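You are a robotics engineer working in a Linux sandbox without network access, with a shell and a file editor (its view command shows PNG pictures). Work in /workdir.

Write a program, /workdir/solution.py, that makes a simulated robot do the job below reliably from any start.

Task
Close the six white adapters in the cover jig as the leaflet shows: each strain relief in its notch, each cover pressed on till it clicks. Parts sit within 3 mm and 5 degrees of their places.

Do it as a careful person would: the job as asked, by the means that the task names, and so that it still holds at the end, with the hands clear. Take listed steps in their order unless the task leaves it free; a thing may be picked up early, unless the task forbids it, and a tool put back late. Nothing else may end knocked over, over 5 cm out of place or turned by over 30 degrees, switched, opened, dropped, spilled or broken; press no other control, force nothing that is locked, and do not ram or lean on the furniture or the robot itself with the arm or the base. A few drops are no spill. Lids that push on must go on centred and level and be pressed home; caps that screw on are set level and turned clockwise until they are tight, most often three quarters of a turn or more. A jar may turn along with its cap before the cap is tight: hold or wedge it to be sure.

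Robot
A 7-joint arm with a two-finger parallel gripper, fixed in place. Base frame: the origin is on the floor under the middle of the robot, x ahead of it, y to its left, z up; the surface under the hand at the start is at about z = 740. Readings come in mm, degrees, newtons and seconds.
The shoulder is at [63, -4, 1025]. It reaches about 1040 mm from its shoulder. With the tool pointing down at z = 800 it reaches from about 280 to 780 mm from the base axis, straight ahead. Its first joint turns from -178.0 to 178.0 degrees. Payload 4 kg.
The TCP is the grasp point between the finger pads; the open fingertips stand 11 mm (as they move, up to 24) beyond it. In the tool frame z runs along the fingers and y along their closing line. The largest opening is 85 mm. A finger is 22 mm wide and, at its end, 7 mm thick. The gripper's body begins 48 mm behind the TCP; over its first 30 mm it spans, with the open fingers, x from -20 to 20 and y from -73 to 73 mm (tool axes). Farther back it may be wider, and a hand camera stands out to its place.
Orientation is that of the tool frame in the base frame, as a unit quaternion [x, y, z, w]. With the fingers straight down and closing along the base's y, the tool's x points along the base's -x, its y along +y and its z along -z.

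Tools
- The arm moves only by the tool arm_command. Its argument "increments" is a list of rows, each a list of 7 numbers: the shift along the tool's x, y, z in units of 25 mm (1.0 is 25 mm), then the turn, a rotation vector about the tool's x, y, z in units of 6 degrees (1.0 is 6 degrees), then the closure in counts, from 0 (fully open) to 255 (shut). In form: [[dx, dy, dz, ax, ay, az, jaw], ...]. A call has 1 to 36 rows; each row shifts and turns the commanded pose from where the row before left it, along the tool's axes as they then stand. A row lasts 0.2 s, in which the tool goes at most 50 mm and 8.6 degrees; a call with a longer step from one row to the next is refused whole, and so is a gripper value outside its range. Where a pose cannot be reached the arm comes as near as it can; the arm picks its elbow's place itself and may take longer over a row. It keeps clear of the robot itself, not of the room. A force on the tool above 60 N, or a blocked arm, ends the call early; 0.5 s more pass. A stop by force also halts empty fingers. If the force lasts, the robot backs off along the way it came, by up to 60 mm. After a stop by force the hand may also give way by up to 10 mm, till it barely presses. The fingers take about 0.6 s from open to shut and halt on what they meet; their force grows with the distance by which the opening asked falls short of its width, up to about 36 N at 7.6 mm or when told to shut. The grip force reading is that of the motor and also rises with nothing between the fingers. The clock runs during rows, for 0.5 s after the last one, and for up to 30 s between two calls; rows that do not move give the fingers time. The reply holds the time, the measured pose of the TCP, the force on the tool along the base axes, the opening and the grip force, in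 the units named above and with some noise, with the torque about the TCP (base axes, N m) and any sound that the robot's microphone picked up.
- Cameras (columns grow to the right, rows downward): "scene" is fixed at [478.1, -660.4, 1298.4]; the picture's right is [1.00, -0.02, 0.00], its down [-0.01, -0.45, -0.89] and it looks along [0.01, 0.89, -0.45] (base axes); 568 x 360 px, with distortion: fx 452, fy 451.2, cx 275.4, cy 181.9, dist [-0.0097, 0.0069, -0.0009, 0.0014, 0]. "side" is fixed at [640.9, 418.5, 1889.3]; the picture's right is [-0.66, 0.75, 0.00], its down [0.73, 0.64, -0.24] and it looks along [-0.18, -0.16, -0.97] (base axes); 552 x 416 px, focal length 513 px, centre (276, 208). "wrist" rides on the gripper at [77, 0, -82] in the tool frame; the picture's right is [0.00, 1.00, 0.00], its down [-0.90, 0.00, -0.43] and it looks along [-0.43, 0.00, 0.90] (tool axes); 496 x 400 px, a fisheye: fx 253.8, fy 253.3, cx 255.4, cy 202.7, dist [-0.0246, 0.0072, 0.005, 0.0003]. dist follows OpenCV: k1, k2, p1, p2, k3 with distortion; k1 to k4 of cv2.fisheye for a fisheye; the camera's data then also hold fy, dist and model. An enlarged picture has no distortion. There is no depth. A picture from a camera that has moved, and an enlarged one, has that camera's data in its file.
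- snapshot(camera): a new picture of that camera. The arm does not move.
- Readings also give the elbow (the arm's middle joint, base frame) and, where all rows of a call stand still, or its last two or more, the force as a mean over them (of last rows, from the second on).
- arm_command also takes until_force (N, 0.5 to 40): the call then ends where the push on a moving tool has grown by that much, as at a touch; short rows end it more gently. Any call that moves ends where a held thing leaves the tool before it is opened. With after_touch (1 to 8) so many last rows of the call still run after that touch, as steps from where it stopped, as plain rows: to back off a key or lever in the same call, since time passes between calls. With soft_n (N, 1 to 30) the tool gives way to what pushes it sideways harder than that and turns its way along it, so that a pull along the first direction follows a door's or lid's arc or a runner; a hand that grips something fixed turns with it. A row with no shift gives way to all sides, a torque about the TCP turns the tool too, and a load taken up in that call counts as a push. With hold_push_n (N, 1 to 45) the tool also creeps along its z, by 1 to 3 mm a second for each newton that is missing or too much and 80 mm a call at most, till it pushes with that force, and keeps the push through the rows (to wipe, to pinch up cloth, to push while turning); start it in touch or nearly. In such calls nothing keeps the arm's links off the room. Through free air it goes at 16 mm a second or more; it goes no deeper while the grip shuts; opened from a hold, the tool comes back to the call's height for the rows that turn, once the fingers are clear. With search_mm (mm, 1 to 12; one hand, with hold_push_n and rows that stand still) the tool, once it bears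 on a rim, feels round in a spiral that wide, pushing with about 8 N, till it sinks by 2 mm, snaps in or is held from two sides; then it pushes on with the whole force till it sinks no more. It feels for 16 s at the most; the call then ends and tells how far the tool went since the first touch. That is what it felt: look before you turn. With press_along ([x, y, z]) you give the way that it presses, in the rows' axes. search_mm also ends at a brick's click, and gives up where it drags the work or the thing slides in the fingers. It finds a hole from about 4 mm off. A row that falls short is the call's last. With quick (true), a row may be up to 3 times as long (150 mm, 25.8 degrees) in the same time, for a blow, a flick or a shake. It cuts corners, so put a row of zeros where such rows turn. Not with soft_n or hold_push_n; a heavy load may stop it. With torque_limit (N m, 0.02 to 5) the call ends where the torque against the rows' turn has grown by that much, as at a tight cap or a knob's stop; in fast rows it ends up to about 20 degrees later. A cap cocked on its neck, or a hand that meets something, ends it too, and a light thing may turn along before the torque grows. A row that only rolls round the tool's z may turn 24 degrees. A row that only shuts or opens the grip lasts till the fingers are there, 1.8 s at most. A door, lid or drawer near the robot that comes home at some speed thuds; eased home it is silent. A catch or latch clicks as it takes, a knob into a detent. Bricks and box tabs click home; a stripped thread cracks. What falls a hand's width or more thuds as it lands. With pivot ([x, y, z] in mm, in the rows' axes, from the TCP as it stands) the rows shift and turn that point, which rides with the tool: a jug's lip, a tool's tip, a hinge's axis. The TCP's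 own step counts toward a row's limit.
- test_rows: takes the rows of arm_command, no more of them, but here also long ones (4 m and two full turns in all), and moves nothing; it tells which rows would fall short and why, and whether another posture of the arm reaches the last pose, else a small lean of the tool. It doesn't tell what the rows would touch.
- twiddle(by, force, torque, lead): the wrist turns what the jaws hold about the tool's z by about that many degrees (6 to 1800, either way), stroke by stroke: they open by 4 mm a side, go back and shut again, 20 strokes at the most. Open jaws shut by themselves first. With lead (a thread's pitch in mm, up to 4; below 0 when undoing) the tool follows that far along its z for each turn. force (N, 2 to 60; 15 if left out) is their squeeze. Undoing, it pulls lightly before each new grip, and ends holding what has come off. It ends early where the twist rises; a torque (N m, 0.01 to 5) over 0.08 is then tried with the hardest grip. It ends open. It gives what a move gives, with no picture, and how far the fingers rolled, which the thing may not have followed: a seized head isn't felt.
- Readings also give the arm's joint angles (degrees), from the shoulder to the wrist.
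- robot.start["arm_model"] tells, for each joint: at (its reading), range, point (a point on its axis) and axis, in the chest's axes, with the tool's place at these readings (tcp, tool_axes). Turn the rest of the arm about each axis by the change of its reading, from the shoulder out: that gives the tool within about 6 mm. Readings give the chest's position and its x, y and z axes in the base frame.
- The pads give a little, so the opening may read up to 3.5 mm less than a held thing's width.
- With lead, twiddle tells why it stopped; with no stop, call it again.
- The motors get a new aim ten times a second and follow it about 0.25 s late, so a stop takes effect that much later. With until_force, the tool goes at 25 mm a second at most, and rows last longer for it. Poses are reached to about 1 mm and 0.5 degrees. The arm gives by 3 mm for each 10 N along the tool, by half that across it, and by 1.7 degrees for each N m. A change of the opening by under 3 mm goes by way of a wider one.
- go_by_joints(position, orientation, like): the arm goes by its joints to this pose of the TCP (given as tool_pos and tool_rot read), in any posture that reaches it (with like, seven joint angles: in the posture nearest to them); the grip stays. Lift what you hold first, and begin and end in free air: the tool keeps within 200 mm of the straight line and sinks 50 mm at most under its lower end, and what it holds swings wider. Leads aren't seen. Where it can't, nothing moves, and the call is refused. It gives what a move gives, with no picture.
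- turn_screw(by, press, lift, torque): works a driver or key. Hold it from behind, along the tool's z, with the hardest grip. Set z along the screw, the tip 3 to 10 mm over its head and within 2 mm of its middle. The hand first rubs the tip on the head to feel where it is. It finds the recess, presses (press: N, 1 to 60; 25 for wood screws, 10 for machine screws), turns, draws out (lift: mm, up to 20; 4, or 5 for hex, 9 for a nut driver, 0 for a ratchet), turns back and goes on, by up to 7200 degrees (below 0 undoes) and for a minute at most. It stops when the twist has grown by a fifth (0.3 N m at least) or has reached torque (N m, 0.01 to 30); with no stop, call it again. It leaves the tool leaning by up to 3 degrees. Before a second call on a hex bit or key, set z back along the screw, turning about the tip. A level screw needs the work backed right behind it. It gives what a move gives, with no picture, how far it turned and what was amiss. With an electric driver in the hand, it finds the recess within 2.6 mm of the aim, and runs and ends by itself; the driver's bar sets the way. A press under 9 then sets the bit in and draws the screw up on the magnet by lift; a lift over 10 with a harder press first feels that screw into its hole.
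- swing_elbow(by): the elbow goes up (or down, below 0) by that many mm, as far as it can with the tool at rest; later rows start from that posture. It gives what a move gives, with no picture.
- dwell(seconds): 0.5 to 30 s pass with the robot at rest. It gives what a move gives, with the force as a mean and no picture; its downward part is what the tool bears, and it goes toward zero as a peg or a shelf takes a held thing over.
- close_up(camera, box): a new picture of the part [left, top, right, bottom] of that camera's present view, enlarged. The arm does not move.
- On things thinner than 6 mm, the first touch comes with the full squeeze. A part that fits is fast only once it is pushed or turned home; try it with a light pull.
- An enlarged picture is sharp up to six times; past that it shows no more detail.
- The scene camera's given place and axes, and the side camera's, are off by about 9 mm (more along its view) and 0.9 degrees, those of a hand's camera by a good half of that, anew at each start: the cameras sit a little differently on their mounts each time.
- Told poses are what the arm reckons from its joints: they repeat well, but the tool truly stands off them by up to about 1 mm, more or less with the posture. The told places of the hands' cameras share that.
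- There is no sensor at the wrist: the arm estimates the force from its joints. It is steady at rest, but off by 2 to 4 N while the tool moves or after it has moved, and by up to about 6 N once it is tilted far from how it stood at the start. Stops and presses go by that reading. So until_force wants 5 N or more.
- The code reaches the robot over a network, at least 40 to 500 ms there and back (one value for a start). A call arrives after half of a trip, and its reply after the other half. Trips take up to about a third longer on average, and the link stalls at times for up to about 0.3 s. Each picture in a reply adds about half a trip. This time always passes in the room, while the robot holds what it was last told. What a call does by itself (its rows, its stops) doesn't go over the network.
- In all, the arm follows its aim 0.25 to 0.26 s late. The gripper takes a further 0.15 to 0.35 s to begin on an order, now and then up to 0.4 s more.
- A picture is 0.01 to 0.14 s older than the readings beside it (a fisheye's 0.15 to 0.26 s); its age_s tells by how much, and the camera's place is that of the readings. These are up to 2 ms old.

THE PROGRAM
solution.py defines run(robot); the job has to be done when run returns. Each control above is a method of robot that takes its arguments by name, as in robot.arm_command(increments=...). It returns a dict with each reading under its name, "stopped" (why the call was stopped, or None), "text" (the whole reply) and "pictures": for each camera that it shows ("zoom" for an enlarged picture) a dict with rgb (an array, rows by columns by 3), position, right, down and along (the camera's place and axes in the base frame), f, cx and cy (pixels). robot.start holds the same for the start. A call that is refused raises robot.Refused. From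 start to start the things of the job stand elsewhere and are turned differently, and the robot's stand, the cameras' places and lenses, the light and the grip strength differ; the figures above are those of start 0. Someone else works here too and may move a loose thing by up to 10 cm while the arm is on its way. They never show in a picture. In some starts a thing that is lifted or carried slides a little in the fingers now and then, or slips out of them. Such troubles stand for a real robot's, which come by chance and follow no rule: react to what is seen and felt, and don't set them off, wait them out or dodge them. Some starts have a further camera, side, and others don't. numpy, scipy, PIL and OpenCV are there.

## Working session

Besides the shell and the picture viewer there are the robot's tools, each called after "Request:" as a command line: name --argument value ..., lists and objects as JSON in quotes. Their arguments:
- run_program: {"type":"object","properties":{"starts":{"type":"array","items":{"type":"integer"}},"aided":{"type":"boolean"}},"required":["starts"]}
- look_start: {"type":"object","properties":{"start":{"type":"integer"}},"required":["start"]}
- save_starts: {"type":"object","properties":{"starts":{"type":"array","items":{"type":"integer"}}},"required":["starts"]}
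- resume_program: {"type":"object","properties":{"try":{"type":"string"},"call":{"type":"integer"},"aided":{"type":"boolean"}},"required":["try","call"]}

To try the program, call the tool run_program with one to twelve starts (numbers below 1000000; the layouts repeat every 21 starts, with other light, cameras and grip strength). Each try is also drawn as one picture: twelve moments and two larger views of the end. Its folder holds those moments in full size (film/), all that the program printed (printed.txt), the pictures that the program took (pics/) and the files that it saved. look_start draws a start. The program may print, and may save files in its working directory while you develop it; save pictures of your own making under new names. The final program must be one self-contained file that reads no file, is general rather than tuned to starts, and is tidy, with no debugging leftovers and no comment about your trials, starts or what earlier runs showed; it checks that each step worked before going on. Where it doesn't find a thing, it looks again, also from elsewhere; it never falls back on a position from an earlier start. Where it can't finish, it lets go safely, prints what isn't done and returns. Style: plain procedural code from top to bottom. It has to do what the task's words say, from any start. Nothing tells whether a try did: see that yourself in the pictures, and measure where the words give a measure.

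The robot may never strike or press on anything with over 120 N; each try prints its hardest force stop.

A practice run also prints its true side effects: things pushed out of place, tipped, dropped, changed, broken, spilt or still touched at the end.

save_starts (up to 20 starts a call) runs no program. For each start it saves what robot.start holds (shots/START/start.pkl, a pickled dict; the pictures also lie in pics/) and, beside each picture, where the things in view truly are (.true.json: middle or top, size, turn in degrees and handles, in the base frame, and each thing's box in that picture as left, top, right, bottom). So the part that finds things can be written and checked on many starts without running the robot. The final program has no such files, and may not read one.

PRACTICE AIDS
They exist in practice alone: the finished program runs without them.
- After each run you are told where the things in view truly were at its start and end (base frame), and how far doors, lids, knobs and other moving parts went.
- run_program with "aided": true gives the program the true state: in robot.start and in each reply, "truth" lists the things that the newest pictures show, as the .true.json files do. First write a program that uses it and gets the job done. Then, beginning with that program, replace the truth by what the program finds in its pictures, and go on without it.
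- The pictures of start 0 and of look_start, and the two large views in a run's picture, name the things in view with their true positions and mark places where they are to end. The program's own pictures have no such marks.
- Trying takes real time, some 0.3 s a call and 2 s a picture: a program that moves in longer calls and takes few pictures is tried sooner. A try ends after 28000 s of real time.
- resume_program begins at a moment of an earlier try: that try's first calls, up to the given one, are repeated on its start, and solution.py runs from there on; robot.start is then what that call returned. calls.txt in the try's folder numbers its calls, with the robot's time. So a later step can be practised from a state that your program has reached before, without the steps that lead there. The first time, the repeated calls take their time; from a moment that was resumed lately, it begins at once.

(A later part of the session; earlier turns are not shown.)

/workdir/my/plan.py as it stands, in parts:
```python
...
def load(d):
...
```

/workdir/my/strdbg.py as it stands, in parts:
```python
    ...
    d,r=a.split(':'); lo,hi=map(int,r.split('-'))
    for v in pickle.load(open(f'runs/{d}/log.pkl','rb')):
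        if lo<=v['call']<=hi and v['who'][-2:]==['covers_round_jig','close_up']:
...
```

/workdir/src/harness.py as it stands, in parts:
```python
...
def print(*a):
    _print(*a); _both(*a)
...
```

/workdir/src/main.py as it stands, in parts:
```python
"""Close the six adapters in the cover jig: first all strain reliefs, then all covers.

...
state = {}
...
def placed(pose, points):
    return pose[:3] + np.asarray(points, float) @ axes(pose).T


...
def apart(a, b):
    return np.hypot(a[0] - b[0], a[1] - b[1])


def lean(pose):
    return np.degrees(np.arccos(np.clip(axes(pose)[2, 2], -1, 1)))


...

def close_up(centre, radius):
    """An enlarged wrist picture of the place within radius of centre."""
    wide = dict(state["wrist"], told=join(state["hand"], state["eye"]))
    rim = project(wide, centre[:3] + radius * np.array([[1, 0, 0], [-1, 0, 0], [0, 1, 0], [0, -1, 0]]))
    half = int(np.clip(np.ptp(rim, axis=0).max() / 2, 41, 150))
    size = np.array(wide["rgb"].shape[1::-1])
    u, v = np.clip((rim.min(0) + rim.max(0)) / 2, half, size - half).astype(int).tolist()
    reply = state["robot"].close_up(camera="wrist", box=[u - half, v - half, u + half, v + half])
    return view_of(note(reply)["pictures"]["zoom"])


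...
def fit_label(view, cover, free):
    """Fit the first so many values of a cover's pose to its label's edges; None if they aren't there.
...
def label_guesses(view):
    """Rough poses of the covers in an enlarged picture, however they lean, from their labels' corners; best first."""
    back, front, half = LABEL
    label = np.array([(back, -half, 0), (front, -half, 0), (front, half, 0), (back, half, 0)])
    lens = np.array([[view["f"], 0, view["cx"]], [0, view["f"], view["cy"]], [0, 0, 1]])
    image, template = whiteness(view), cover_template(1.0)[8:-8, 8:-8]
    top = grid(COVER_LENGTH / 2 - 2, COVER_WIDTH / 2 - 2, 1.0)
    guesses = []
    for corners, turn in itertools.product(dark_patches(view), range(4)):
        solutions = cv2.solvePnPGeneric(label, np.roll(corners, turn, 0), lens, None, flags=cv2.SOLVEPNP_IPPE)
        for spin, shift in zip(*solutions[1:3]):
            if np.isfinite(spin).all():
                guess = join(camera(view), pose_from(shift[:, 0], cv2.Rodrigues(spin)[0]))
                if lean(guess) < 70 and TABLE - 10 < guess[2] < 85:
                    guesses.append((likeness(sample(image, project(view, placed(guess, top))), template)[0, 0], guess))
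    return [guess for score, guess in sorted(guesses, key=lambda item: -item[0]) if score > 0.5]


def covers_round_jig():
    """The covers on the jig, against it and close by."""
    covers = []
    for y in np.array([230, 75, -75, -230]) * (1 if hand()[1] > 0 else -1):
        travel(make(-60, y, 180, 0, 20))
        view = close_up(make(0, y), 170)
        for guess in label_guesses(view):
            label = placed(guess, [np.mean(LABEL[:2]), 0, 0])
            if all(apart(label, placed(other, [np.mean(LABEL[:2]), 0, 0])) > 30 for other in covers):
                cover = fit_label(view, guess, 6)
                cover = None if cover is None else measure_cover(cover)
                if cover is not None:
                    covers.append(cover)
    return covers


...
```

View /workdir/my/a.png

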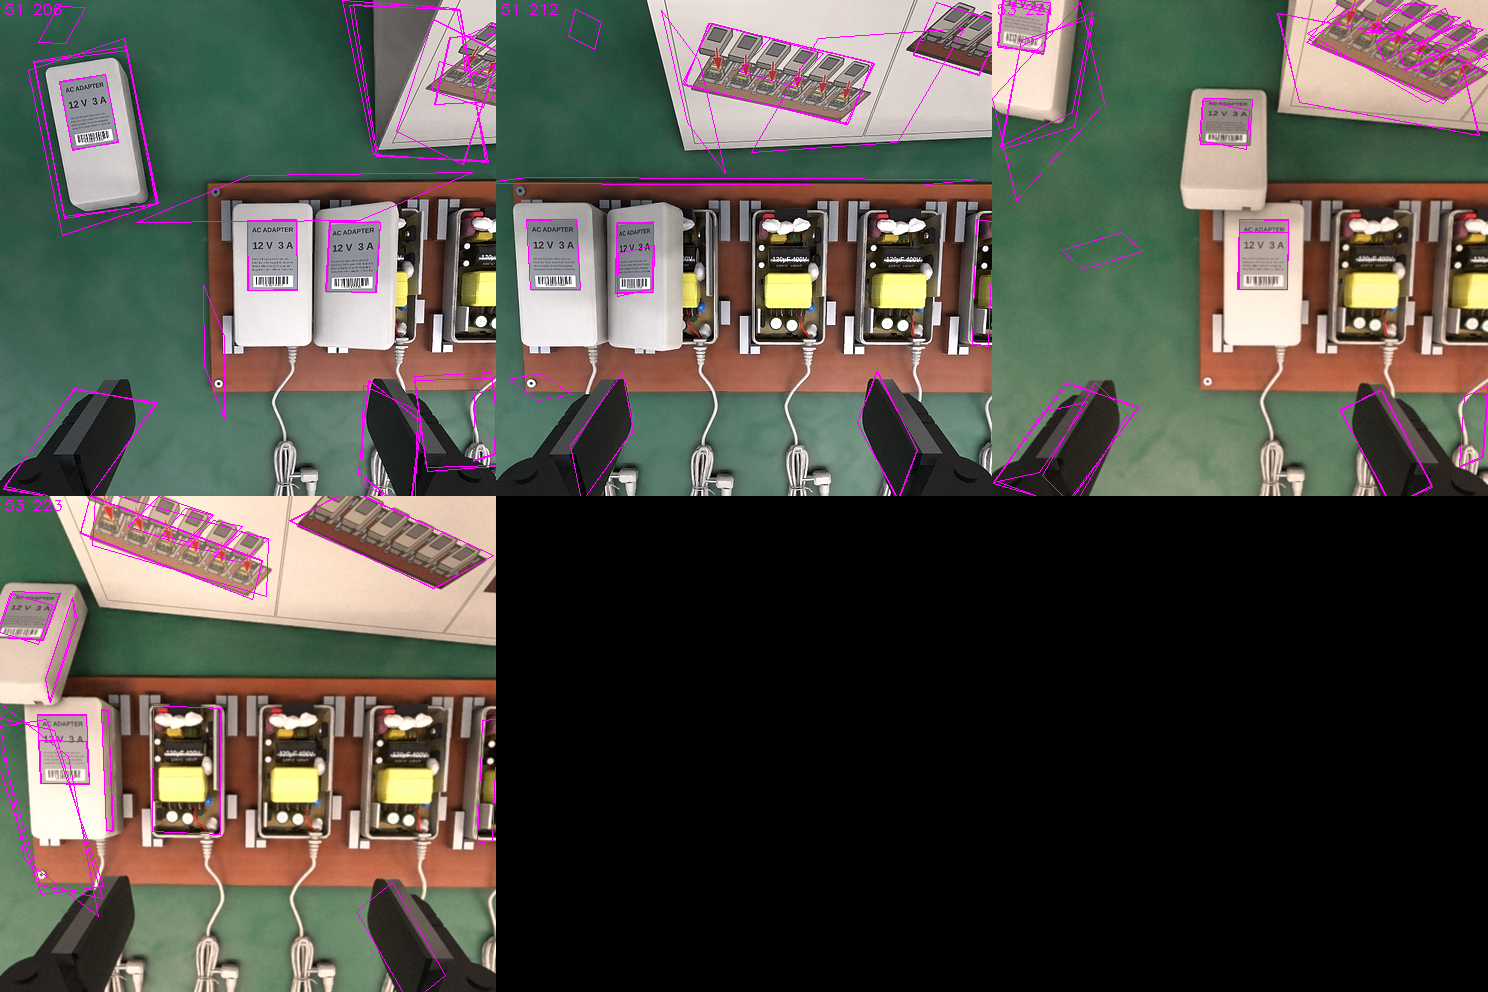

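```bash
cd /workdir; cat > my/strall.py <<'E'
import pickle,cv2,numpy as np,sys,glob,inspect,time
sys.path.insert(0,'src')
import main as m
from main import *
np.set_printoptions(precision=1,suppress=True,linewidth=200)
src=inspect.getsource(m.label_guesses); exec(src[:src.index("    return [guess")]+"    return sorted(guesses,key=lambda i:-i[0])\n",m.__dict__)
sc=[]
for d in sorted(glob.glob(sys.argv[1])):
    for v in pickle.load(open(f'{d}/log.pkl','rb')):
        if v['who'][-2:]==['covers_round_jig','close_up'] or v.get('tag',(0,0))[1]=='drop':
            state.update(jig=v['jig'],mount=v['mount'],adapters=v['adapters']); found=[]; t=time.time(); n=0
            for s,g in m.label_guesses(v):
                if s<0.2 or any(apart(placed(g,[14,0,0]),placed(o,[14,0,0]))<30 for _,o in found): continue
                c=fit_label(v,g,6); n+=1
                if c is not None: found.append((s,c))
            sc+=[s for s,_ in found]
            odd=[(round(float(s),2),c) for s,c in found if not (lean(c)<7 and (abs(c[2]-37)<4 or abs(c[2]-11)<4)) or s<0.5]
            if odd: print(d[-2:],v['call'],n,round(time.time()-t,1),*odd)
print(np.percentile(sc,[0,2,10,50])*100,len(sc))
E
python3 my/strall.py 'runs/042_*' | sed 's/array//g'
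```

```text
42 202 4 0.7 (0.83, ([-15.7, 181.4,  53.6,  14.7,   3.2,   8.5]))
42 206 5 0.7 (0.84, ([-15.9, 181.2,  54.4,  14.7,   2.9,   9.3]))
42 210 2 0.3 (0.83, ([-15.9, 181.8,  54.9,  14.8,   3. ,   9. ]))
42 341 1 0.2 (0.84, ([ -13.9, -221.5,   44.3,    1.1,    7. ,   -3.7]))
42 345 2 0.4 (0.83, ([ -14.2, -221.3,   45.1,    0.8,    7. ,    5.8]))
42 349 2 0.3 (0.77, ([ -14.2, -221.7,   45.5,   -0.2,    3.4,   -2. ]))
42 582 5 0.8 (0.84, ([-59. ,  10.1,  39.9,  -8. ,   6.5,  29.6]))
42 590 5 0.7 (0.87, ([-59.2,  10.1,  41.8,  -8. ,   7.5,  30.1]))
42 593 3 0.4 (0.26, ([-59.2,  10.3,  41.5,  -8.2,   7.5,  30.2]))
42 611 13 1.8 (0.31, ([-61.5, 339.9,  10.4,   0.9,  -3.3,   1.4]))
44 341 2 0.2 (0.82, ([ -16.6, -277.7,   37.3,  -57.5,  -23.5,   19.6]))
44 345 1 0.2 (0.84, ([ -16.5, -278. ,   37.1,  -57.5,  -23.3,   19.6]))
45 201 1 0.1 (0.88, ([-39.9, 262.6,  36.9,  59.3, -16.8, -34.6]))
45 205 17 2.6 (0.91, ([-40.2, 262.7,  36.1,  59.1, -16.6, -34.7]))
45 213 2 0.3 (0.25, ([ -14. , -389.8,   11.2,  -74.5,    0.1,   -0. ]))
45 235 2 0.3 (0.31, ([ -13.9, -390.5,   10.3,  -74.4,    0.2,    0.1]))
45 307 10 1.2 (0.25, ([ -14. , -389.7,   10.4,  -75.2,   -7.1,   -2.3]))
45 325 2 0.2 (0.8, ([ 76. , 263.7,  18.2, 108.5,   0.5,  18. ]))
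45 329 21 2.7 (0.85, ([ 76.6, 263.7,  18.1, 108.5,   0.1,  17.8]))
50 202 2 0.2 (0.8, ([-14.5, 153.2,  53. ,  11.3,   1.4,   5.1]))
50 206 3 0.4 (0.88, ([-14.5, 152.5,  52.4,  11.4,   0.8,   5. ]))
50 210 2 0.2 (0.83, ([-14.3, 153.1,  52.9,  11.5,   0.7,   5.2]))
50 325 1 0.2 (0.8, ([ -27.6, -264.3,   30.1,    9.7,    6.8,   37.5]))
50 329 3 0.4 (0.84, ([ -27.9, -264.4,   29. ,    9.7,    6.5,   37.2]))
50 565 10 1.2 (0.81, ([  -3.6, -215.1,   33.3,   -1. ,   10.1,    5.2]))
51 202 2 0.2 (0.61, ([ -5.5, 157.5,  36.8,  -0.9,  -1.3, -26.1]))
51 206 4 0.5 (0.59, ([ -5.6, 158.1,  38.5,  -1.3,  -3.6, -26.9]))
51 212 3 0.3 (0.6, ([ -5.1, 158.2,  36.3,  -1.1,  -1.9, -25.8]))
51 339 3 0.3 (0.62, ([ -5.1, 157.6,  35.6,  -1.1,  -1. , -25.5]))
51 342 4 0.5 (0.61, ([ -5.4, 157.2,  36.5,  -1.1,  -1.1, -26.1]))
51 447 5 0.6 (0.61, ([ -5.6, 157.3,  37.5,  -1.1,  -1.3, -26.3]))
51 450 7 0.8 (0.6, ([ -5.3, 157.5,  36.9,  -1. ,  -1.6, -26.3]))
51 485 5 0.6 (0.6, ([ -5.5, 158. ,  35.7,  -1.2,  -2.1, -26.4]))
51 488 6 0.7 (0.6, ([ -5.3, 156.3,  35. ,  -0.5,  -0.5, -24. ]))
51 520 3 0.4 (0.58, ([ -5.1, 158. ,  35.5,  -1.1,  -1.6, -25.2]))
51 523 2 0.3 (0.57, ([ -5.5, 157.3,  37.4,  -1.3,  -2.3, -26.4]))
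51 527 5 0.6 (0.61, ([ -5.4, 156.6,  35.4,  -0.3,  -0.1, -25.6]))
51 530 3 0.3 (0.61, ([ -5.1, 158.1,  35.5,  -1. ,  -0.9, -25.6]))
51 537 2 0.3 (0.73, ([  -4.9, -214.5,   33.8,   -1. ,   10.2,    6. ]))
51 559 3 0.3 (0.56, ([ -5.3, 157.3,  37.5,  -1.3,  -1.6, -25.6]))
51 563 7 1.0 (0.6, ([ -5.4, 157.3,  37. ,  -1.3,  -2.4, -26.3]))
51 568 2 0.3 (0.61, ([ -5.4, 157.3,  36.5,  -0.8,  -0.9, -25.1]))
51 571 11 0.9 (0.55, ([ -5.4, 157.5,  37.2,  -1.1,  -1.4, -26.2]))
51 587 3 0.4 (0.58, ([ -5.5, 157.5,  37. ,  -1. ,  -1.4, -27.3]))
51 590 9 0.8 (0.6, ([ -5.5, 157.1,  36.2,  -0.3,   0.3, -26.3]))
51 594 3 0.4 (0.6, ([ -5.2, 156.8,  35.2,  -0.5,   0.3, -25.2]))
51 597 10 0.9 (0.57, ([ -5.5, 157.4,  37.5,  -1.2,  -2. , -25.8]))
53 217 4 0.6 (0.72, ([ 96.7, 239.7,  32.6,  -1.4, -28.3,  -0.1]))
53 221 6 0.6 (0.74, ([ 97.8, 239.8,  31.3,  -1.9, -28.5,  -0.5]))
53 227 3 0.4 (0.48, ([ -55.7, -384.9,    8.7,  -79.2,    0.4,   -0.1]))
53 338 6 0.7 (0.68, ([ 98.6, 233.9,  30.4,   7.2, -26.4,  -0.2]))
53 440 6 0.7 (0.69, ([ 98.3, 233.8,  31. ,   7.3, -26.4,   0.3]))
53 474 5 0.7 (0.7, ([ 98.7, 234.7,  30.2,   7.1, -26.3,  -0.3]))
57 222 2 0.3 (0.74, ([-18.6, 213.1,  55.7,  20.3,   0.1,   1. ]))
57 226 4 0.6 (0.77, ([-18.3, 213.3,  56.1,  20.3,   0.1,   0.4]))
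57 230 1 0.2 (0.38, ([-18.2, 214. ,  55.1,  20.2,   0.4,  -0. ]))
57 348 2 0.2 (0.76, ([ -62.2, -274.7,   21.8,  -15.3,    0.6,   27.9]))
57 352 7 0.8 (0.81, ([ -62.5, -274.4,   21.5,  -15. ,    0.1,   28. ]))
57 558 4 0.6 (0.79, ([-89.7, 107.2,  35.5, -14.9,  16.2,  24.6]))
57 566 4 0.4 (0.83, ([-89.9, 108. ,  35. , -14.9,  16.1,  24.5]))
57 588 6 0.7 (0.2, ([-59.9, 340.7,   9.8, -20. ,  -0.2,   0.1]))
59 200 1 0.1 (0.81, ([-51.7, 260.1,  35.5, -60.3,  32. ,  -0.2]))
59 204 4 0.5 (0.86, ([-51.1, 260.3,  34.6, -60.5,  31.9,   0. ])) (0.31, ([174.2, 297.8,  10.7, -46.4,  -0.2,  -0.2]))
59 321 1 0.2 (0.77, ([ -16.4, -269.1,   30.3,   12.2,    7.9,   34.2]))
59 325 1 0.3 (0.8, ([ -16.5, -269.6,   29.7,   12.2,    8.3,   34.3]))
59 349 4 0.5 (0.44, ([162.1, 279.9,   9.8,  19.8,   0.2,   0.1]))
59 477 3 0.4 (0.41, ([161.9, 280. ,  10.2,  19.9,   0.1,  -0.1]))
59 533 3 0.4 (0.44, ([161.9, 280. ,   9.8,  19.8,   0.1,  -0.3]))
59 552 4 0.4 (0.79, ([ -1.3, 137. ,  56.1,  11.4,   0.5,  -0.2])) (0.41, ([-2.6, 39.1, 37. , -0.1,  0.3,  0. ]))
59 556 4 0.6 (0.85, ([ -1.3, 136.7,  56.1,  11.5,  -0. ,   0.1]))
59 560 3 0.3 (0.84, ([ -1.1, 137.1,  55.4,  11.5,   0.5,   0. ]))
[20.  44.7 72.3 81.5] 559
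```

```bash
cd /workdir; sed -i 's/if score > 0.5\]/if score > 0.4]/' src/main.py; for f in $(grep -l 'left the tool' runs/*/moves.txt); do echo "## $f"; grep -B3 -A1 '!!.*left the tool' $f | grep -E 'move|left|==' | cut -c1-150; done 2>/dev/null | head -120; ls runs | wc -l
```

```text
## runs/030_start10/moves.txt
   212 t=403.7 move0 f=None at [136.51 372.4 19.98 24.77 27.93 -0.01] err  F [0.9, 0.6, -0.5] w 58.1 j [68, 72, -5, 40, 6, 40, -2] 
   213 t=406.6 move3 f=None at [-3.57 358.33 73.68 20.08 27.9 0.05] err [0.29 -0.27 -0.32 -0.07 -0.03 0.12] F [1.4, 0.2, 0.4] w 58.1 j [76, 50, 2, 81,
   !! 214 ['stopped in row 5: the held thing left the tool; the commanded pose is now the measured one']
   214 t=409.3 move1 f=None at [-3.22 358.12 36.88 20.14 28.33 0.04] err [0.65 -0.48 2.42 -0.01 0.39 0.11] F [-0.4, -0.9, 1.3] w 0.0 j [77, 53, 3, 82,
Setback: the hand did not get where it should (stopped in row 5: the held thing left the tool; the commanded pose is now the measured one)
   !! 215 ['stopped in row 3: the held thing left the tool; the commanded pose is now the measured one']
   215 t=410.5 move1 f=None at [-3 357.62 49.28 20.07 28.53 -0.07] err [0.21 -0.49 -34.72 -0.07 0.2 -0.11] F [0.9, -0.9, 0.4] w 0.0 j [77, 52, 3, 82, 
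## runs/032_start15/moves.txt
   195 t=306.7 move0 f=None at [-47.09 377.47 17.59 60.56 -0.08 0.31] err  F [-0.5, -0.6, 0.8] w 58.0 j [26, 49, -18, 92, 19, 43, 8] 
== put_cover_on ([-0.08 0 -5.47 -0.27 0.08 -0], 1) t=306.7 call 195
   !! 196 ['stopped in row 9: the held thing left the tool; the commanded pose is now the measured one']
   197 t=310.3 move0 f=None at [-33.18 298.72 78.99 41.99 0.08 0.21] err  F [-1.5, -1.4, -0.7] w 20.0 j [19, 39, -15, 96, 13, 46, 2] 
## runs/032_start4/moves.txt
   237 t=386.1 move1 f=9 at [169.12 368.73 19.61 -12.64 21.97 0] err [-0.36 1.01 -0.12 -0.02 -0.03 0] F [-0.7, -0.9, 1.8] w 79.2 j [81, 76, 3, 26, 15,
   238 t=388.0 move0 f=None at [170.68 370.01 27.01 -12.61 22.7 0.03] err  F [-1.0, -1.1, 7.5] w 61.5 j [82, 76, 3, 26, 16, 64, -54] 
   !! 239 ['stopped in row 3: the held thing left the tool; the commanded pose is now the measured one']
   240 t=390.6 move0 f=None at [170.75 367.68 62.21 -12.76 22.63 0.2] err  F [-0.1, -0.6, 1.7] w 19.9 j [81, 74, 3, 25, 15, 67, -53] 
## runs/033_start21/moves.txt
   236 t=403.9 move0 f=None at [81.56 340.42 16.1 59.73 0.11 0.23] err  F [0.7, 0.3, -2.0] w 58.0 j [63, 74, -18, 31, 17, 77, 33] 
== put_cover_on ([-0.04 0 -4.59 0.14 0.07 -0], 2) t=403.9 call 236
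   !! 237 ['stopped in row 9: the held thing left the tool; the commanded pose is now the measured one']
   238 t=407.8 move0 f=None at [59.91 263.58 80.5 44.04 0 -0.16] err  F [0.3, 0.9, 0.2] w 19.9 j [56, 61, -16, 48, 15, 72, 21] 
## runs/033_start31/moves.txt
   221 t=349.5 move1 f=9 at [136.8 371.81 19.78 24.43 28.14 -0.05] err [-0.58 -0.23 -0.17 -0.37 0.14 -0.05] F [1.7, -0.3, 1.1] w 79.2 j [68, 72, -4, 4
   222 t=351.7 move0 f=None at [137.58 372.17 20.48 24.28 28.07 -0.11] err  F [0.0, -0.8, 1.6] w 58.0 j [68, 72, -4, 40, 5, 40, -2] 
   !! 223 ['stopped in row 10: the held thing left the tool; the commanded pose is now the measured one']
   224 t=355.9 move0 f=None at [-5.33 356.4 80.38 19.81 27.98 0.48] err  F [0.4, -0.9, 0.3] w 20.0 j [77, 48, 4, 81, 4, 23, -13] 
## runs/041_start51/moves.txt
   405 t=634.8 move1 f=9 at [161.53 -365.83 19.02 29.75 33.01 0.54] err [0.4 0.62 0.01 -0.35 0.01 0.54] F [-0.9, 0.1, 2.2] w 78.4 j [0, 82, -26, 21, -
   406 t=636.7 move0 f=None at [161.61 -366.19 19.32 29.8 33.03 0.35] err  F [0.7, 0.6, 4.2] w 58.0 j [0, 82, -26, 21, -6, 68, 76] 
   !! 407 ['stopped in row 7: the held thing left the tool; the commanded pose is now the measured one']
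   408 t=640.3 move0 f=None at [119.46 -364.06 78.12 26.42 33.1 -0.34] err  F [-0.3, -0.6, 0.3] w 20.0 j [-7, 68, -27, 45, -7, 57, 74] 
## runs/042_start45/moves.txt
   293 t=547.6 move0 f=None at [100.89 360.75 16.96 139.97 0.12 0.22] err  F [-0.4, 1.0, 2.4] w 58.0 j [66, 77, -38, 29, 38, 80, 102] 
== put_cover_on ([-0.11 -0 -5.52 0.02 -0.12 -0], 2) t=547.6 call 293
   !! 294 ['stopped in row 7: the held thing left the tool; the commanded pose is now the measured one']
   295 t=551.9 move0 f=None at [92.86 334.81 79.86 128.38 -0.23 -0.01] err  F [-0.1, -0.9, 1.1] w 20.2 j [62, 69, -40, 36, 38, 82, 89] 
   446 t=853.5 move1 f=9 at [80.99 -339.69 16.96 -40.15 0.22 -0.12] err [0.05 0.05 0.08 -0.35 0.22 -0.12] F [-1.6, 0.1, 0.8] w 78.8 j [14, 72, 2, 32, 
   447 t=855.8 move0 f=None at [81.34 -339.76 17.56 -40.15 -0.23 0.01] err  F [-1.1, 0.7, 0.2] w 58.0 j [14, 73, 2, 30, -2, 77, -8] 
   !! 448 ['stopped in row 9: the held thing left the tool; the commanded pose is now the measured one']
   449 t=860.0 move0 f=None at [72.12 -309.84 79.16 -36.13 0.01 0.11] err  F [-0.1, -0.3, -0.4] w 20.2 j [16, 64, 2, 39, -2, 77, -6] 
112
```

```bash
cd /workdir; cat src/main.py src/harness.py > solution.py; python3 -c "import solution"; rm -f moves.txt
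```

```text
(no output)
```

Request:
run_program --starts '[106,107,109,110,111,112,115,117,118,119,121,123]' --aided true

```text
start 106: the program ran to its end; ended at 622 s after 426 calls; force stops 0; side effects: none; picture: runs/043_start106/film.png
truly, at the start (base frame, mm): open white adapter middle [260.0, 535.0, 764.0], turned -45.0 degrees; open white adapter middle [320.0, 474.0, 764.0], turned -45.0 degrees; open white adapter middle [381.0, 414.0, 764.0], turned -45.0 degrees; open white adapter middle [442.0, 353.0, 764.0], turned -45.0 degrees; open white adapter middle [503.0, 292.0, 764.0], turned -45.0 degrees; open white adapter middle [564.0, 231.0, 764.0], turned -45.0 degrees; white strain relief middle [212.0, 472.0, 753.0], turned -57.0 degrees; white strain relief middle [276.0, 407.0, 753.0], turned -35.0 degrees; white strain relief middle [334.0, 350.0, 753.0], turned -53.0 degrees; white strain relief middle [399.0, 285.0, 753.0], turned -31.0 degrees; white strain relief middle [455.0, 228.0, 753.0], turned -55.0 degrees; white strain relief middle [520.0, 164.0, 753.0], turned -36.0 degrees; white adapter cover middle [52.0, 554.0, 749.0], turned 23.0 degrees; white adapter cover middle [151.0, 629.0, 749.0], turned 41.0 degrees; white adapter cover middle [266.0, 717.0, 749.0], turned -177.0 degrees; white adapter cover middle [608.0, 117.0, 749.0], turned -55.0 degrees
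truly, at the end (base frame, mm): open white adapter middle [260.0, 535.0, 764.0], turned -45.0 degrees; open white adapter middle [320.0, 474.0, 764.0], turned -45.0 degrees; open white adapter middle [382.0, 414.0, 764.0], turned -45.0 degrees; open white adapter middle [442.0, 353.0, 764.0], turned -45.0 degrees; open white adapter middle [503.0, 292.0, 764.0], turned -45.0 degrees; open white adapter middle [563.0, 230.0, 764.0], turned -45.0 degrees; white strain relief middle [231.0, 483.0, 765.0], turned -46.0 degrees; white strain relief middle [291.0, 422.0, 766.0], turned -45.0 degrees; white strain relief middle [352.0, 362.0, 765.0], turned -47.0 degrees; white strain relief middle [412.0, 301.0, 765.0], turned -45.0 degrees; white strain relief middle [474.0, 239.0, 765.0], turned -45.0 degrees; white strain relief middle [533.0, 178.0, 766.0], turned -46.0 degrees; white adapter cover middle [260.0, 535.0, 776.0], turned -45.0 degrees; white adapter cover middle [320.0, 474.0, 776.0], turned -45.0 degrees; white adapter cover middle [382.0, 414.0, 776.0], turned -45.0 degrees; white adapter cover middle [503.0, 292.0, 776.0], turned -45.0 degrees

start 107: the program ran to its end; ended at 717 s after 488 calls; force stops 0; side effects: none; picture: runs/043_start107/film.png
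truly, at the start (base frame, mm): open white adapter middle [295.0, 641.0, 764.0], turned -45.0 degrees; open white adapter middle [356.0, 581.0, 764.0], turned -45.0 degrees; open white adapter middle [416.0, 520.0, 764.0], turned -45.0 degrees; open white adapter middle [477.0, 459.0, 764.0], turned -45.0 degrees; open white adapter middle [538.0, 398.0, 764.0], turned -45.0 degrees; open white adapter middle [599.0, 337.0, 764.0], turned -45.0 degrees; white strain relief middle [247.0, 578.0, 753.0], turned -57.0 degrees; white strain relief middle [312.0, 513.0, 753.0], turned -35.0 degrees; white strain relief middle [369.0, 456.0, 753.0], turned -53.0 degrees; white strain relief middle [434.0, 391.0, 753.0], turned -31.0 degrees; white strain relief middle [491.0, 334.0, 753.0], turned -55.0 degrees; white strain relief middle [555.0, 270.0, 753.0], turned -36.0 degrees; white adapter cover middle [127.0, 660.0, 749.0], turned -1.0 degrees; white adapter cover middle [229.0, 875.0, 749.0], turned -113.0 degrees; white adapter cover middle [353.0, 831.0, 749.0], turned -64.0 degrees; white adapter cover middle [767.0, 430.0, 749.0], turned 147.0 degrees
truly, at the end (base frame, mm): open white adapter middle [294.0, 642.0, 764.0], turned -45.0 degrees; open white adapter middle [355.0, 581.0, 764.0], turned -46.0 degrees; open white adapter middle [416.0, 520.0, 764.0], turned -45.0 degrees; open white adapter middle [477.0, 459.0, 764.0], turned -45.0 degrees; open white adapter middle [539.0, 399.0, 764.0], turned -45.0 degrees; open white adapter middle [598.0, 336.0, 764.0], turned -45.0 degrees; white strain relief middle [265.0, 590.0, 766.0], turned -45.0 degrees; white strain relief middle [325.0, 529.0, 765.0], turned -46.0 degrees; white strain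 relief middle [387.0, 468.0, 766.0], turned -45.0 degrees; white strain relief middle [447.0, 407.0, 766.0], turned -44.0 degrees; white strain relief middle [509.0, 347.0, 766.0], turned -48.0 degrees; white strain relief middle [569.0, 284.0, 766.0], turned -45.0 degrees; white adapter cover middle [294.0, 642.0, 776.0], turned -45.0 degrees; white adapter cover middle [416.0, 520.0, 776.0], turned -45.0 degrees; white adapter cover middle [355.0, 581.0, 776.0], turned -46.0 degrees; white adapter cover middle [477.0, 459.0, 776.0], turned -45.0 degrees

start 109: the program ran to its end; ended at 654 s after 439 calls; force stops 0; side effects: none; picture: runs/043_start109/film.png
truly, at the start (base frame, mm): open white adapter middle [260.0, 535.0, 764.0], turned -45.0 degrees; open white adapter middle [320.0, 474.0, 764.0], turned -45.0 degrees; open white adapter middle [381.0, 414.0, 764.0], turned -45.0 degrees; open white adapter middle [442.0, 353.0, 764.0], turned -45.0 degrees; open white adapter middle [503.0, 292.0, 764.0], turned -45.0 degrees; open white adapter middle [564.0, 231.0, 764.0], turned -45.0 degrees; white strain relief middle [212.0, 472.0, 753.0], turned -57.0 degrees; white strain relief middle [276.0, 407.0, 753.0], turned -35.0 degrees; white strain relief middle [334.0, 350.0, 753.0], turned -53.0 degrees; white strain relief middle [399.0, 285.0, 753.0], turned -31.0 degrees; white strain relief middle [455.0, 228.0, 753.0], turned -55.0 degrees; white strain relief middle [520.0, 164.0, 753.0], turned -36.0 degrees; white adapter cover middle [13.0, 554.0, 749.0], turned 146.0 degrees; white adapter cover middle [123.0, 642.0, 749.0], turned 20.0 degrees; white adapter cover middle [276.0, 769.0, 749.0], turned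 -87.0 degrees; white adapter cover middle [689.0, 113.0, 749.0], turned 122.0 degrees
truly, at the end (base frame, mm): open white adapter middle [260.0, 535.0, 764.0], turned -45.0 degrees; open white adapter middle [320.0, 475.0, 764.0], turned -45.0 degrees; open white adapter middle [381.0, 413.0, 764.0], turned -45.0 degrees; open white adapter middle [442.0, 353.0, 764.0], turned -45.0 degrees; open white adapter middle [503.0, 292.0, 764.0], turned -45.0 degrees; open white adapter middle [564.0, 231.0, 764.0], turned -45.0 degrees; white strain relief middle [231.0, 482.0, 766.0], turned -45.0 degrees; white strain relief middle [290.0, 423.0, 765.0], turned -46.0 degrees; white strain relief middle [351.0, 361.0, 765.0], turned -46.0 degrees; white strain relief middle [412.0, 301.0, 765.0], turned -45.0 degrees; white strain relief middle [473.0, 240.0, 765.0], turned -46.0 degrees; white strain relief middle [534.0, 179.0, 765.0], turned -46.0 degrees; white adapter cover middle [260.0, 535.0, 776.0], turned -45.0 degrees; white adapter cover middle [320.0, 475.0, 776.0], turned -45.0 degrees; white adapter cover middle [381.0, 413.0, 776.0], turned -45.0 degrees; white adapter cover middle [503.0, 292.0, 776.0], turned -45.0 degrees

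start 110: the program ran to its end; ended at 676 s after 463 calls; force stops 0; side effects: none; picture: runs/043_start110/film.png
truly, at the start (base frame, mm): open white adapter middle [260.0, 606.0, 764.0], turned -45.0 degrees; open white adapter middle [320.0, 545.0, 764.0], turned -45.0 degrees; open white adapter middle [381.0, 484.0, 764.0], turned -45.0 degrees; open white adapter middle [442.0, 424.0, 764.0], turned -45.0 degrees; open white adapter middle [503.0, 363.0, 764.0], turned -45.0 degrees; open white adapter middle [564.0, 302.0, 764.0], turned -45.0 degrees; white strain relief middle [212.0, 543.0, 753.0], turned -57.0 degrees; white strain relief middle [276.0, 478.0, 753.0], turned -35.0 degrees; white strain relief middle [334.0, 420.0, 753.0], turned -53.0 degrees; white strain relief middle [399.0, 355.0, 753.0], turned -31.0 degrees; white strain relief middle [455.0, 299.0, 753.0], turned -55.0 degrees; white strain relief middle [520.0, 235.0, 753.0], turned -36.0 degrees; white adapter cover middle [20.0, 597.0, 749.0], turned -11.0 degrees; white adapter cover middle [159.0, 693.0, 749.0], turned 39.0 degrees; white adapter cover middle [302.0, 802.0, 749.0], turned -80.0 degrees; white adapter cover middle [755.0, 223.0, 749.0], turned 83.0 degrees
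truly, at the end (base frame, mm): open white adapter middle [260.0, 607.0, 764.0], turned -45.0 degrees; open white adapter middle [320.0, 545.0, 764.0], turned -45.0 degrees; open white adapter middle [381.0, 484.0, 764.0], turned -45.0 degrees; open white adapter middle [442.0, 424.0, 764.0], turned -45.0 degrees; open white adapter middle [503.0, 363.0, 764.0], turned -45.0 degrees; open white adapter middle [563.0, 302.0, 764.0], turned -46.0 degrees; white strain relief middle [230.0, 555.0, 765.0], turned -46.0 degrees; white strain relief middle [290.0, 493.0, 765.0], turned -46.0 degrees; white strain relief middle [351.0, 433.0, 766.0], turned -47.0 degrees; white strain relief middle [412.0, 372.0, 765.0], turned -45.0 degrees; white strain relief middle [473.0, 311.0, 766.0], turned -46.0 degrees; white strain relief middle [533.0, 250.0, 765.0], turned -45.0 degrees; white adapter cover middle [260.0, 607.0, 776.0], turned -46.0 degrees; white adapter cover middle [320.0, 545.0, 776.0], turned -45.0 degrees; white adapter cover middle [381.0, 484.0, 776.0], turned -46.0 degrees; white adapter cover middle [442.0, 424.0, 776.0], turned -45.0 degrees

start 111: the program ran to its end; ended at 649 s after 428 calls; force stops 0; side effects: none; picture: runs/043_start111/film.png
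truly, at the start (base frame, mm): open white adapter middle [330.0, 465.0, 764.0], turned -45.0 degrees; open white adapter middle [391.0, 404.0, 764.0], turned -45.0 degrees; open white adapter middle [452.0, 343.0, 764.0], turned -45.0 degrees; open white adapter middle [513.0, 282.0, 764.0], turned -45.0 degrees; open white adapter middle [573.0, 221.0, 764.0], turned -45.0 degrees; open white adapter middle [634.0, 161.0, 764.0], turned -45.0 degrees; white strain relief middle [282.0, 401.0, 753.0], turned -57.0 degrees; white strain relief middle [347.0, 336.0, 753.0], turned -35.0 degrees; white strain relief middle [405.0, 279.0, 753.0], turned -53.0 degrees; white strain relief middle [470.0, 214.0, 753.0], turned -31.0 degrees; white strain relief middle [526.0, 158.0, 753.0], turned -55.0 degrees; white strain relief middle [590.0, 93.0, 753.0], turned -36.0 degrees; white adapter cover middle [171.0, 550.0, 749.0], turned 16.0 degrees; white adapter cover middle [331.0, 605.0, 749.0], turned 160.0 degrees; white adapter cover middle [199.0, 694.0, 749.0], turned -169.0 degrees; white adapter cover middle [913.0, 118.0, 749.0], turned 27.0 degrees
truly, at the end (base frame, mm): open white adapter middle [331.0, 464.0, 764.0], turned -45.0 degrees; open white adapter middle [391.0, 404.0, 764.0], turned -45.0 degrees; open white adapter middle [452.0, 343.0, 764.0], turned -45.0 degrees; open white adapter middle [513.0, 282.0, 764.0], turned -45.0 degrees; open white adapter middle [574.0, 221.0, 764.0], turned -45.0 degrees; open white adapter middle [634.0, 161.0, 764.0], turned -45.0 degrees; white strain relief middle [301.0, 412.0, 765.0], turned -45.0 degrees; white strain relief middle [361.0, 351.0, 765.0], turned -45.0 degrees; white strain relief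 middle [422.0, 291.0, 765.0], turned -45.0 degrees; white strain relief middle [483.0, 230.0, 765.0], turned -45.0 degrees; white strain relief middle [544.0, 169.0, 765.0], turned -46.0 degrees; white strain relief middle [605.0, 109.0, 765.0], turned -45.0 degrees; white adapter cover middle [331.0, 464.0, 776.0], turned -45.0 degrees; white adapter cover middle [452.0, 343.0, 776.0], turned -45.0 degrees; white adapter cover middle [391.0, 404.0, 776.0], turned -45.0 degrees; white adapter cover middle [513.0, 282.0, 776.0], turned -45.0 degrees

start 112: the program ran to its end; ended at 810 s after 453 calls; force stops 0; side effects: none; picture: runs/043_start112/film.png
truly, at the start (base frame, mm): open white adapter middle [330.0, 465.0, 764.0], turned -45.0 degrees; open white adapter middle [391.0, 404.0, 764.0], turned -45.0 degrees; open white adapter middle [452.0, 343.0, 764.0], turned -45.0 degrees; open white adapter middle [513.0, 282.0, 764.0], turned -45.0 degrees; open white adapter middle [573.0, 221.0, 764.0], turned -45.0 degrees; open white adapter middle [634.0, 161.0, 764.0], turned -45.0 degrees; white strain relief middle [282.0, 401.0, 753.0], turned -57.0 degrees; white strain relief middle [347.0, 336.0, 753.0], turned -35.0 degrees; white strain relief middle [405.0, 279.0, 753.0], turned -53.0 degrees; white strain relief middle [470.0, 214.0, 753.0], turned -31.0 degrees; white strain relief middle [526.0, 158.0, 753.0], turned -55.0 degrees; white strain relief middle [590.0, 93.0, 753.0], turned -36.0 degrees; white adapter cover middle [113.0, 500.0, 749.0], turned -84.0 degrees; white adapter cover middle [215.0, 569.0, 749.0], turned 37.0 degrees; white adapter cover middle [310.0, 647.0, 749.0], turned -40.0 degrees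; white adapter cover middle [822.0, 224.0, 749.0], turned -172.0 degrees
truly, at the end (base frame, mm): open white adapter middle [330.0, 464.0, 764.0], turned -45.0 degrees; open white adapter middle [391.0, 403.0, 764.0], turned -45.0 degrees; open white adapter middle [453.0, 343.0, 764.0], turned -45.0 degrees; open white adapter middle [513.0, 282.0, 764.0], turned -44.0 degrees; open white adapter middle [573.0, 220.0, 764.0], turned -45.0 degrees; open white adapter middle [634.0, 160.0, 764.0], turned -44.0 degrees; white strain relief middle [301.0, 412.0, 766.0], turned -45.0 degrees; white strain relief middle [361.0, 351.0, 765.0], turned -46.0 degrees; white strain relief middle [423.0, 291.0, 765.0], turned -45.0 degrees; white strain relief middle [485.0, 230.0, 765.0], turned -44.0 degrees; white strain relief middle [543.0, 168.0, 765.0], turned -46.0 degrees; white strain relief middle [606.0, 107.0, 765.0], turned -45.0 degrees; white adapter cover middle [330.0, 464.0, 776.0], turned -45.0 degrees; white adapter cover middle [391.0, 403.0, 776.0], turned -45.0 degrees; white adapter cover middle [453.0, 343.0, 776.0], turned -45.0 degrees; white adapter cover middle [513.0, 282.0, 776.0], turned -45.0 degrees

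start 115: the program ran to its end; ended at 698 s after 466 calls; force stops 0; side effects: none; picture: runs/043_start115/film.png
truly, at the start (base frame, mm): open white adapter middle [366.0, 571.0, 764.0], turned -45.0 degrees; open white adapter middle [426.0, 510.0, 764.0], turned -45.0 degrees; open white adapter middle [487.0, 449.0, 764.0], turned -45.0 degrees; open white adapter middle [548.0, 388.0, 764.0], turned -45.0 degrees; open white adapter middle [609.0, 327.0, 764.0], turned -45.0 degrees; open white adapter middle [670.0, 267.0, 764.0], turned -45.0 degrees; white strain relief middle [318.0, 507.0, 753.0], turned -57.0 degrees; white strain relief middle [383.0, 442.0, 753.0], turned -35.0 degrees; white strain relief middle [440.0, 385.0, 753.0], turned -53.0 degrees; white strain relief middle [505.0, 320.0, 753.0], turned -31.0 degrees; white strain relief middle [561.0, 264.0, 753.0], turned -55.0 degrees; white strain relief middle [626.0, 199.0, 753.0], turned -36.0 degrees; white adapter cover middle [186.0, 541.0, 749.0], turned -134.0 degrees; white adapter cover middle [262.0, 670.0, 749.0], turned -129.0 degrees; white adapter cover middle [356.0, 786.0, 749.0], turned -20.0 degrees; white adapter cover middle [911.0, 289.0, 749.0], turned 24.0 degrees
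truly, at the end (base frame, mm): open white adapter middle [366.0, 571.0, 764.0], turned -45.0 degrees; open white adapter middle [427.0, 510.0, 764.0], turned -45.0 degrees; open white adapter middle [487.0, 449.0, 764.0], turned -45.0 degrees; open white adapter middle [548.0, 388.0, 764.0], turned -45.0 degrees; open white adapter middle [609.0, 327.0, 764.0], turned -45.0 degrees; open white adapter middle [670.0, 265.0, 764.0], turned -45.0 degrees; white strain relief middle [337.0, 518.0, 766.0], turned -44.0 degrees; white strain relief middle [397.0, 458.0, 765.0], turned -45.0 degrees; white strain relief middle [458.0, 397.0, 766.0], turned -46.0 degrees; white strain relief middle [519.0, 336.0, 765.0], turned -45.0 degrees; white strain relief middle [580.0, 275.0, 765.0], turned -45.0 degrees; white strain relief middle [640.0, 213.0, 765.0], turned -43.0 degrees; white adapter cover middle [366.0, 571.0, 776.0], turned -45.0 degrees; white adapter cover middle [427.0, 510.0, 776.0], turned -45.0 degrees; white adapter cover middle [487.0, 449.0, 776.0], turned -45.0 degrees; white adapter cover middle [548.0, 388.0, 776.0], turned -44.0 degrees

start 117: the program ran to its end; ended at 765 s after 517 calls; force stops 0; side effects: none; picture: runs/043_start117/film.png
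truly, at the start (base frame, mm): open white adapter middle [366.0, 571.0, 764.0], turned -45.0 degrees; open white adapter middle [426.0, 510.0, 764.0], turned -45.0 degrees; open white adapter middle [487.0, 449.0, 764.0], turned -45.0 degrees; open white adapter middle [548.0, 388.0, 764.0], turned -45.0 degrees; open white adapter middle [609.0, 327.0, 764.0], turned -45.0 degrees; open white adapter middle [670.0, 267.0, 764.0], turned -45.0 degrees; white strain relief middle [318.0, 507.0, 753.0], turned -57.0 degrees; white strain relief middle [383.0, 442.0, 753.0], turned -35.0 degrees; white strain relief middle [440.0, 385.0, 753.0], turned -53.0 degrees; white strain relief middle [505.0, 320.0, 753.0], turned -31.0 degrees; white strain relief middle [561.0, 264.0, 753.0], turned -55.0 degrees; white strain relief middle [626.0, 199.0, 753.0], turned -36.0 degrees; white adapter cover middle [125.0, 545.0, 749.0], turned -171.0 degrees; white adapter cover middle [264.0, 672.0, 749.0], turned -176.0 degrees; white adapter cover middle [450.0, 752.0, 749.0], turned 85.0 degrees; white adapter cover middle [862.0, 333.0, 749.0], turned 129.0 degrees
truly, at the end (base frame, mm): open white adapter middle [365.0, 571.0, 764.0], turned -46.0 degrees; open white adapter middle [426.0, 510.0, 764.0], turned -45.0 degrees; open white adapter middle [487.0, 449.0, 764.0], turned -45.0 degrees; open white adapter middle [548.0, 387.0, 764.0], turned -45.0 degrees; open white adapter middle [610.0, 328.0, 764.0], turned -45.0 degrees; open white adapter middle [669.0, 266.0, 764.0], turned -45.0 degrees; white strain relief middle [336.0, 519.0, 765.0], turned -46.0 degrees; white strain relief middle [396.0, 458.0, 765.0], turned -46.0 degrees; white strain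 relief middle [458.0, 398.0, 766.0], turned -47.0 degrees; white strain relief middle [518.0, 335.0, 766.0], turned -44.0 degrees; white strain relief middle [581.0, 275.0, 765.0], turned -45.0 degrees; white strain relief middle [639.0, 214.0, 765.0], turned -47.0 degrees; white adapter cover middle [365.0, 571.0, 776.0], turned -46.0 degrees; white adapter cover middle [426.0, 510.0, 776.0], turned -45.0 degrees; white adapter cover middle [487.0, 449.0, 776.0], turned -45.0 degrees; white adapter cover middle [548.0, 387.0, 776.0], turned -45.0 degrees

start 118: the program ran to its end; ended at 618 s after 400 calls; force stops 0; side effects: none; picture: runs/043_start118/film.png
truly, at the start (base frame, mm): open white adapter middle [295.0, 500.0, 764.0], turned -45.0 degrees; open white adapter middle [356.0, 439.0, 764.0], turned -45.0 degrees; open white adapter middle [416.0, 378.0, 764.0], turned -45.0 degrees; open white adapter middle [477.0, 317.0, 764.0], turned -45.0 degrees; open white adapter middle [538.0, 257.0, 764.0], turned -45.0 degrees; open white adapter middle [599.0, 196.0, 764.0], turned -45.0 degrees; white strain relief middle [247.0, 437.0, 753.0], turned -57.0 degrees; white strain relief middle [312.0, 372.0, 753.0], turned -35.0 degrees; white strain relief middle [369.0, 314.0, 753.0], turned -53.0 degrees; white strain relief middle [434.0, 249.0, 753.0], turned -31.0 degrees; white strain relief middle [491.0, 193.0, 753.0], turned -55.0 degrees; white strain relief middle [555.0, 129.0, 753.0], turned -36.0 degrees; white adapter cover middle [194.0, 574.0, 749.0], turned 125.0 degrees; white adapter cover middle [89.0, 443.0, 749.0], turned 71.0 degrees; white adapter cover middle [359.0, 701.0, 749.0], turned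 47.0 degrees; white adapter cover middle [777.0, 133.0, 749.0], turned 111.0 degrees
truly, at the end (base frame, mm): open white adapter middle [295.0, 500.0, 764.0], turned -45.0 degrees; open white adapter middle [355.0, 440.0, 764.0], turned -45.0 degrees; open white adapter middle [416.0, 378.0, 764.0], turned -45.0 degrees; open white adapter middle [478.0, 318.0, 764.0], turned -45.0 degrees; open white adapter middle [538.0, 257.0, 764.0], turned -45.0 degrees; open white adapter middle [599.0, 196.0, 764.0], turned -45.0 degrees; white strain relief middle [266.0, 448.0, 766.0], turned -46.0 degrees; white strain relief middle [326.0, 388.0, 766.0], turned -44.0 degrees; white strain relief middle [387.0, 326.0, 766.0], turned -46.0 degrees; white strain relief middle [448.0, 266.0, 765.0], turned -44.0 degrees; white strain relief middle [509.0, 205.0, 765.0], turned -45.0 degrees; white strain relief middle [570.0, 144.0, 766.0], turned -45.0 degrees; white adapter cover middle [355.0, 440.0, 776.0], turned -45.0 degrees; white adapter cover middle [295.0, 500.0, 776.0], turned -45.0 degrees; white adapter cover middle [416.0, 378.0, 776.0], turned -45.0 degrees; white adapter cover middle [478.0, 318.0, 776.0], turned -45.0 degrees

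start 119: the program ran to its end; ended at 755 s after 494 calls; force stops 0; side effects: none; picture: runs/043_start119/film.png
truly, at the start (base frame, mm): open white adapter middle [366.0, 571.0, 764.0], turned -45.0 degrees; open white adapter middle [426.0, 510.0, 764.0], turned -45.0 degrees; open white adapter middle [487.0, 449.0, 764.0], turned -45.0 degrees; open white adapter middle [548.0, 388.0, 764.0], turned -45.0 degrees; open white adapter middle [609.0, 327.0, 764.0], turned -45.0 degrees; open white adapter middle [670.0, 267.0, 764.0], turned -45.0 degrees; white strain relief middle [318.0, 507.0, 753.0], turned -57.0 degrees; white strain relief middle [383.0, 442.0, 753.0], turned -35.0 degrees; white strain relief middle [440.0, 385.0, 753.0], turned -53.0 degrees; white strain relief middle [505.0, 320.0, 753.0], turned -31.0 degrees; white strain relief middle [561.0, 264.0, 753.0], turned -55.0 degrees; white strain relief middle [626.0, 199.0, 753.0], turned -36.0 degrees; white adapter cover middle [198.0, 515.0, 749.0], turned -51.0 degrees; white adapter cover middle [156.0, 728.0, 749.0], turned -60.0 degrees; white adapter cover middle [348.0, 795.0, 749.0], turned 37.0 degrees; white adapter cover middle [848.0, 325.0, 749.0], turned -124.0 degrees
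truly, at the end (base frame, mm): open white adapter middle [366.0, 570.0, 764.0], turned -44.0 degrees; open white adapter middle [426.0, 509.0, 764.0], turned -46.0 degrees; open white adapter middle [487.0, 449.0, 764.0], turned -45.0 degrees; open white adapter middle [548.0, 388.0, 764.0], turned -45.0 degrees; open white adapter middle [608.0, 326.0, 764.0], turned -45.0 degrees; open white adapter middle [671.0, 267.0, 764.0], turned -45.0 degrees; white strain relief middle [337.0, 518.0, 766.0], turned -46.0 degrees; white strain relief middle [396.0, 458.0, 765.0], turned -44.0 degrees; white strain relief middle [457.0, 397.0, 765.0], turned -46.0 degrees; white strain relief middle [519.0, 336.0, 765.0], turned -44.0 degrees; white strain relief middle [579.0, 275.0, 766.0], turned -46.0 degrees; white strain relief middle [641.0, 214.0, 765.0], turned -45.0 degrees; white adapter cover middle [366.0, 570.0, 776.0], turned -44.0 degrees; white adapter cover middle [426.0, 509.0, 776.0], turned -46.0 degrees; white adapter cover middle [487.0, 449.0, 776.0], turned -45.0 degrees; white adapter cover middle [548.0, 388.0, 776.0], turned -45.0 degrees

start 121: the program ran to its end; ended at 752 s after 490 calls; force stops 0; side effects: none; picture: runs/043_start121/film.png
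truly, at the start (base frame, mm): open white adapter middle [366.0, 500.0, 764.0], turned -45.0 degrees; open white adapter middle [426.0, 439.0, 764.0], turned -45.0 degrees; open white adapter middle [487.0, 378.0, 764.0], turned -45.0 degrees; open white adapter middle [548.0, 317.0, 764.0], turned -45.0 degrees; open white adapter middle [609.0, 257.0, 764.0], turned -45.0 degrees; open white adapter middle [670.0, 196.0, 764.0], turned -45.0 degrees; white strain relief middle [318.0, 437.0, 753.0], turned -57.0 degrees; white strain relief middle [383.0, 372.0, 753.0], turned -35.0 degrees; white strain relief middle [440.0, 314.0, 753.0], turned -53.0 degrees; white strain relief middle [505.0, 249.0, 753.0], turned -31.0 degrees; white strain relief middle [561.0, 193.0, 753.0], turned -55.0 degrees; white strain relief middle [626.0, 129.0, 753.0], turned -36.0 degrees; white adapter cover middle [155.0, 468.0, 749.0], turned 116.0 degrees; white adapter cover middle [225.0, 605.0, 749.0], turned 16.0 degrees; white adapter cover middle [292.0, 744.0, 749.0], turned -106.0 degrees; white adapter cover middle [800.0, 123.0, 749.0], turned -51.0 degrees
truly, at the end (base frame, mm): open white adapter middle [365.0, 499.0, 764.0], turned -46.0 degrees; open white adapter middle [426.0, 439.0, 764.0], turned -45.0 degrees; open white adapter middle [487.0, 378.0, 764.0], turned -45.0 degrees; open white adapter middle [548.0, 318.0, 764.0], turned -45.0 degrees; open white adapter middle [609.0, 257.0, 764.0], turned -45.0 degrees; open white adapter middle [670.0, 196.0, 764.0], turned -45.0 degrees; white strain relief middle [335.0, 448.0, 766.0], turned -46.0 degrees; white strain relief middle [397.0, 387.0, 766.0], turned -44.0 degrees; white strain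 relief middle [457.0, 326.0, 766.0], turned -47.0 degrees; white strain relief middle [519.0, 265.0, 765.0], turned -45.0 degrees; white strain relief middle [579.0, 205.0, 765.0], turned -45.0 degrees; white strain relief middle [640.0, 144.0, 765.0], turned -46.0 degrees; white adapter cover middle [365.0, 499.0, 776.0], turned -45.0 degrees; white adapter cover middle [426.0, 439.0, 776.0], turned -45.0 degrees; white adapter cover middle [487.0, 378.0, 776.0], turned -45.0 degrees; white adapter cover middle [609.0, 257.0, 776.0], turned -45.0 degrees

start 123: the program ran to its end; ended at 584 s after 379 calls; force stops 0; side effects: none; picture: runs/043_start123/film.png
truly, at the start (base frame, mm): open white adapter middle [512.0, 245.0, 764.0], turned -90.0 degrees; open white adapter middle [512.0, 159.0, 764.0], turned -90.0 degrees; open white adapter middle [512.0, 73.0, 764.0], turned -90.0 degrees; open white adapter middle [512.0, -13.0, 764.0], turned -90.0 degrees; open white adapter middle [512.0, -99.0, 764.0], turned -90.0 degrees; open white adapter middle [512.0, -185.0, 764.0], turned -90.0 degrees; white strain relief middle [433.0, 234.0, 753.0], turned -102.0 degrees; white strain relief middle [433.0, 142.0, 753.0], turned -80.0 degrees; white strain relief middle [433.0, 61.0, 753.0], turned -98.0 degrees; white strain relief middle [433.0, -31.0, 753.0], turned -76.0 degrees; white strain relief middle [433.0, -110.0, 753.0], turned -100.0 degrees; white strain relief middle [433.0, -201.0, 753.0], turned -81.0 degrees; white adapter cover middle [346.0, 334.0, 749.0], turned -148.0 degrees; white adapter cover middle [512.0, 445.0, 749.0], turned -138.0 degrees; white adapter cover middle [662.0, 303.0, 749.0],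 turned 66.0 degrees; white adapter cover middle [692.0, -301.0, 749.0], turned 135.0 degrees
truly, at the end (base frame, mm): open white adapter middle [512.0, 245.0, 764.0], turned -90.0 degrees; open white adapter middle [512.0, 158.0, 764.0], turned -89.0 degrees; open white adapter middle [511.0, 73.0, 764.0], turned -90.0 degrees; open white adapter middle [511.0, -13.0, 764.0], turned -89.0 degrees; open white adapter middle [511.0, -99.0, 764.0], turned -91.0 degrees; open white adapter middle [511.0, -185.0, 764.0], turned -90.0 degrees; white strain relief middle [455.0, 229.0, 766.0], turned -89.0 degrees; white strain relief middle [454.0, 142.0, 765.0], turned -91.0 degrees; white strain relief middle [453.0, 57.0, 765.0], turned -91.0 degrees; white strain relief middle [454.0, -30.0, 766.0], turned -90.0 degrees; white strain relief middle [454.0, -115.0, 766.0], turned -89.0 degrees; white strain relief middle [453.0, -201.0, 766.0], turned -89.0 degrees; white adapter cover middle [512.0, 245.0, 776.0], turned -90.0 degrees; white adapter cover middle [512.0, 158.0, 776.0], turned -90.0 degrees; white adapter cover middle [511.0, 73.0, 776.0], turned -90.0 degrees; white adapter cover middle [511.0, -13.0, 776.0], turned -90.0 degrees
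```

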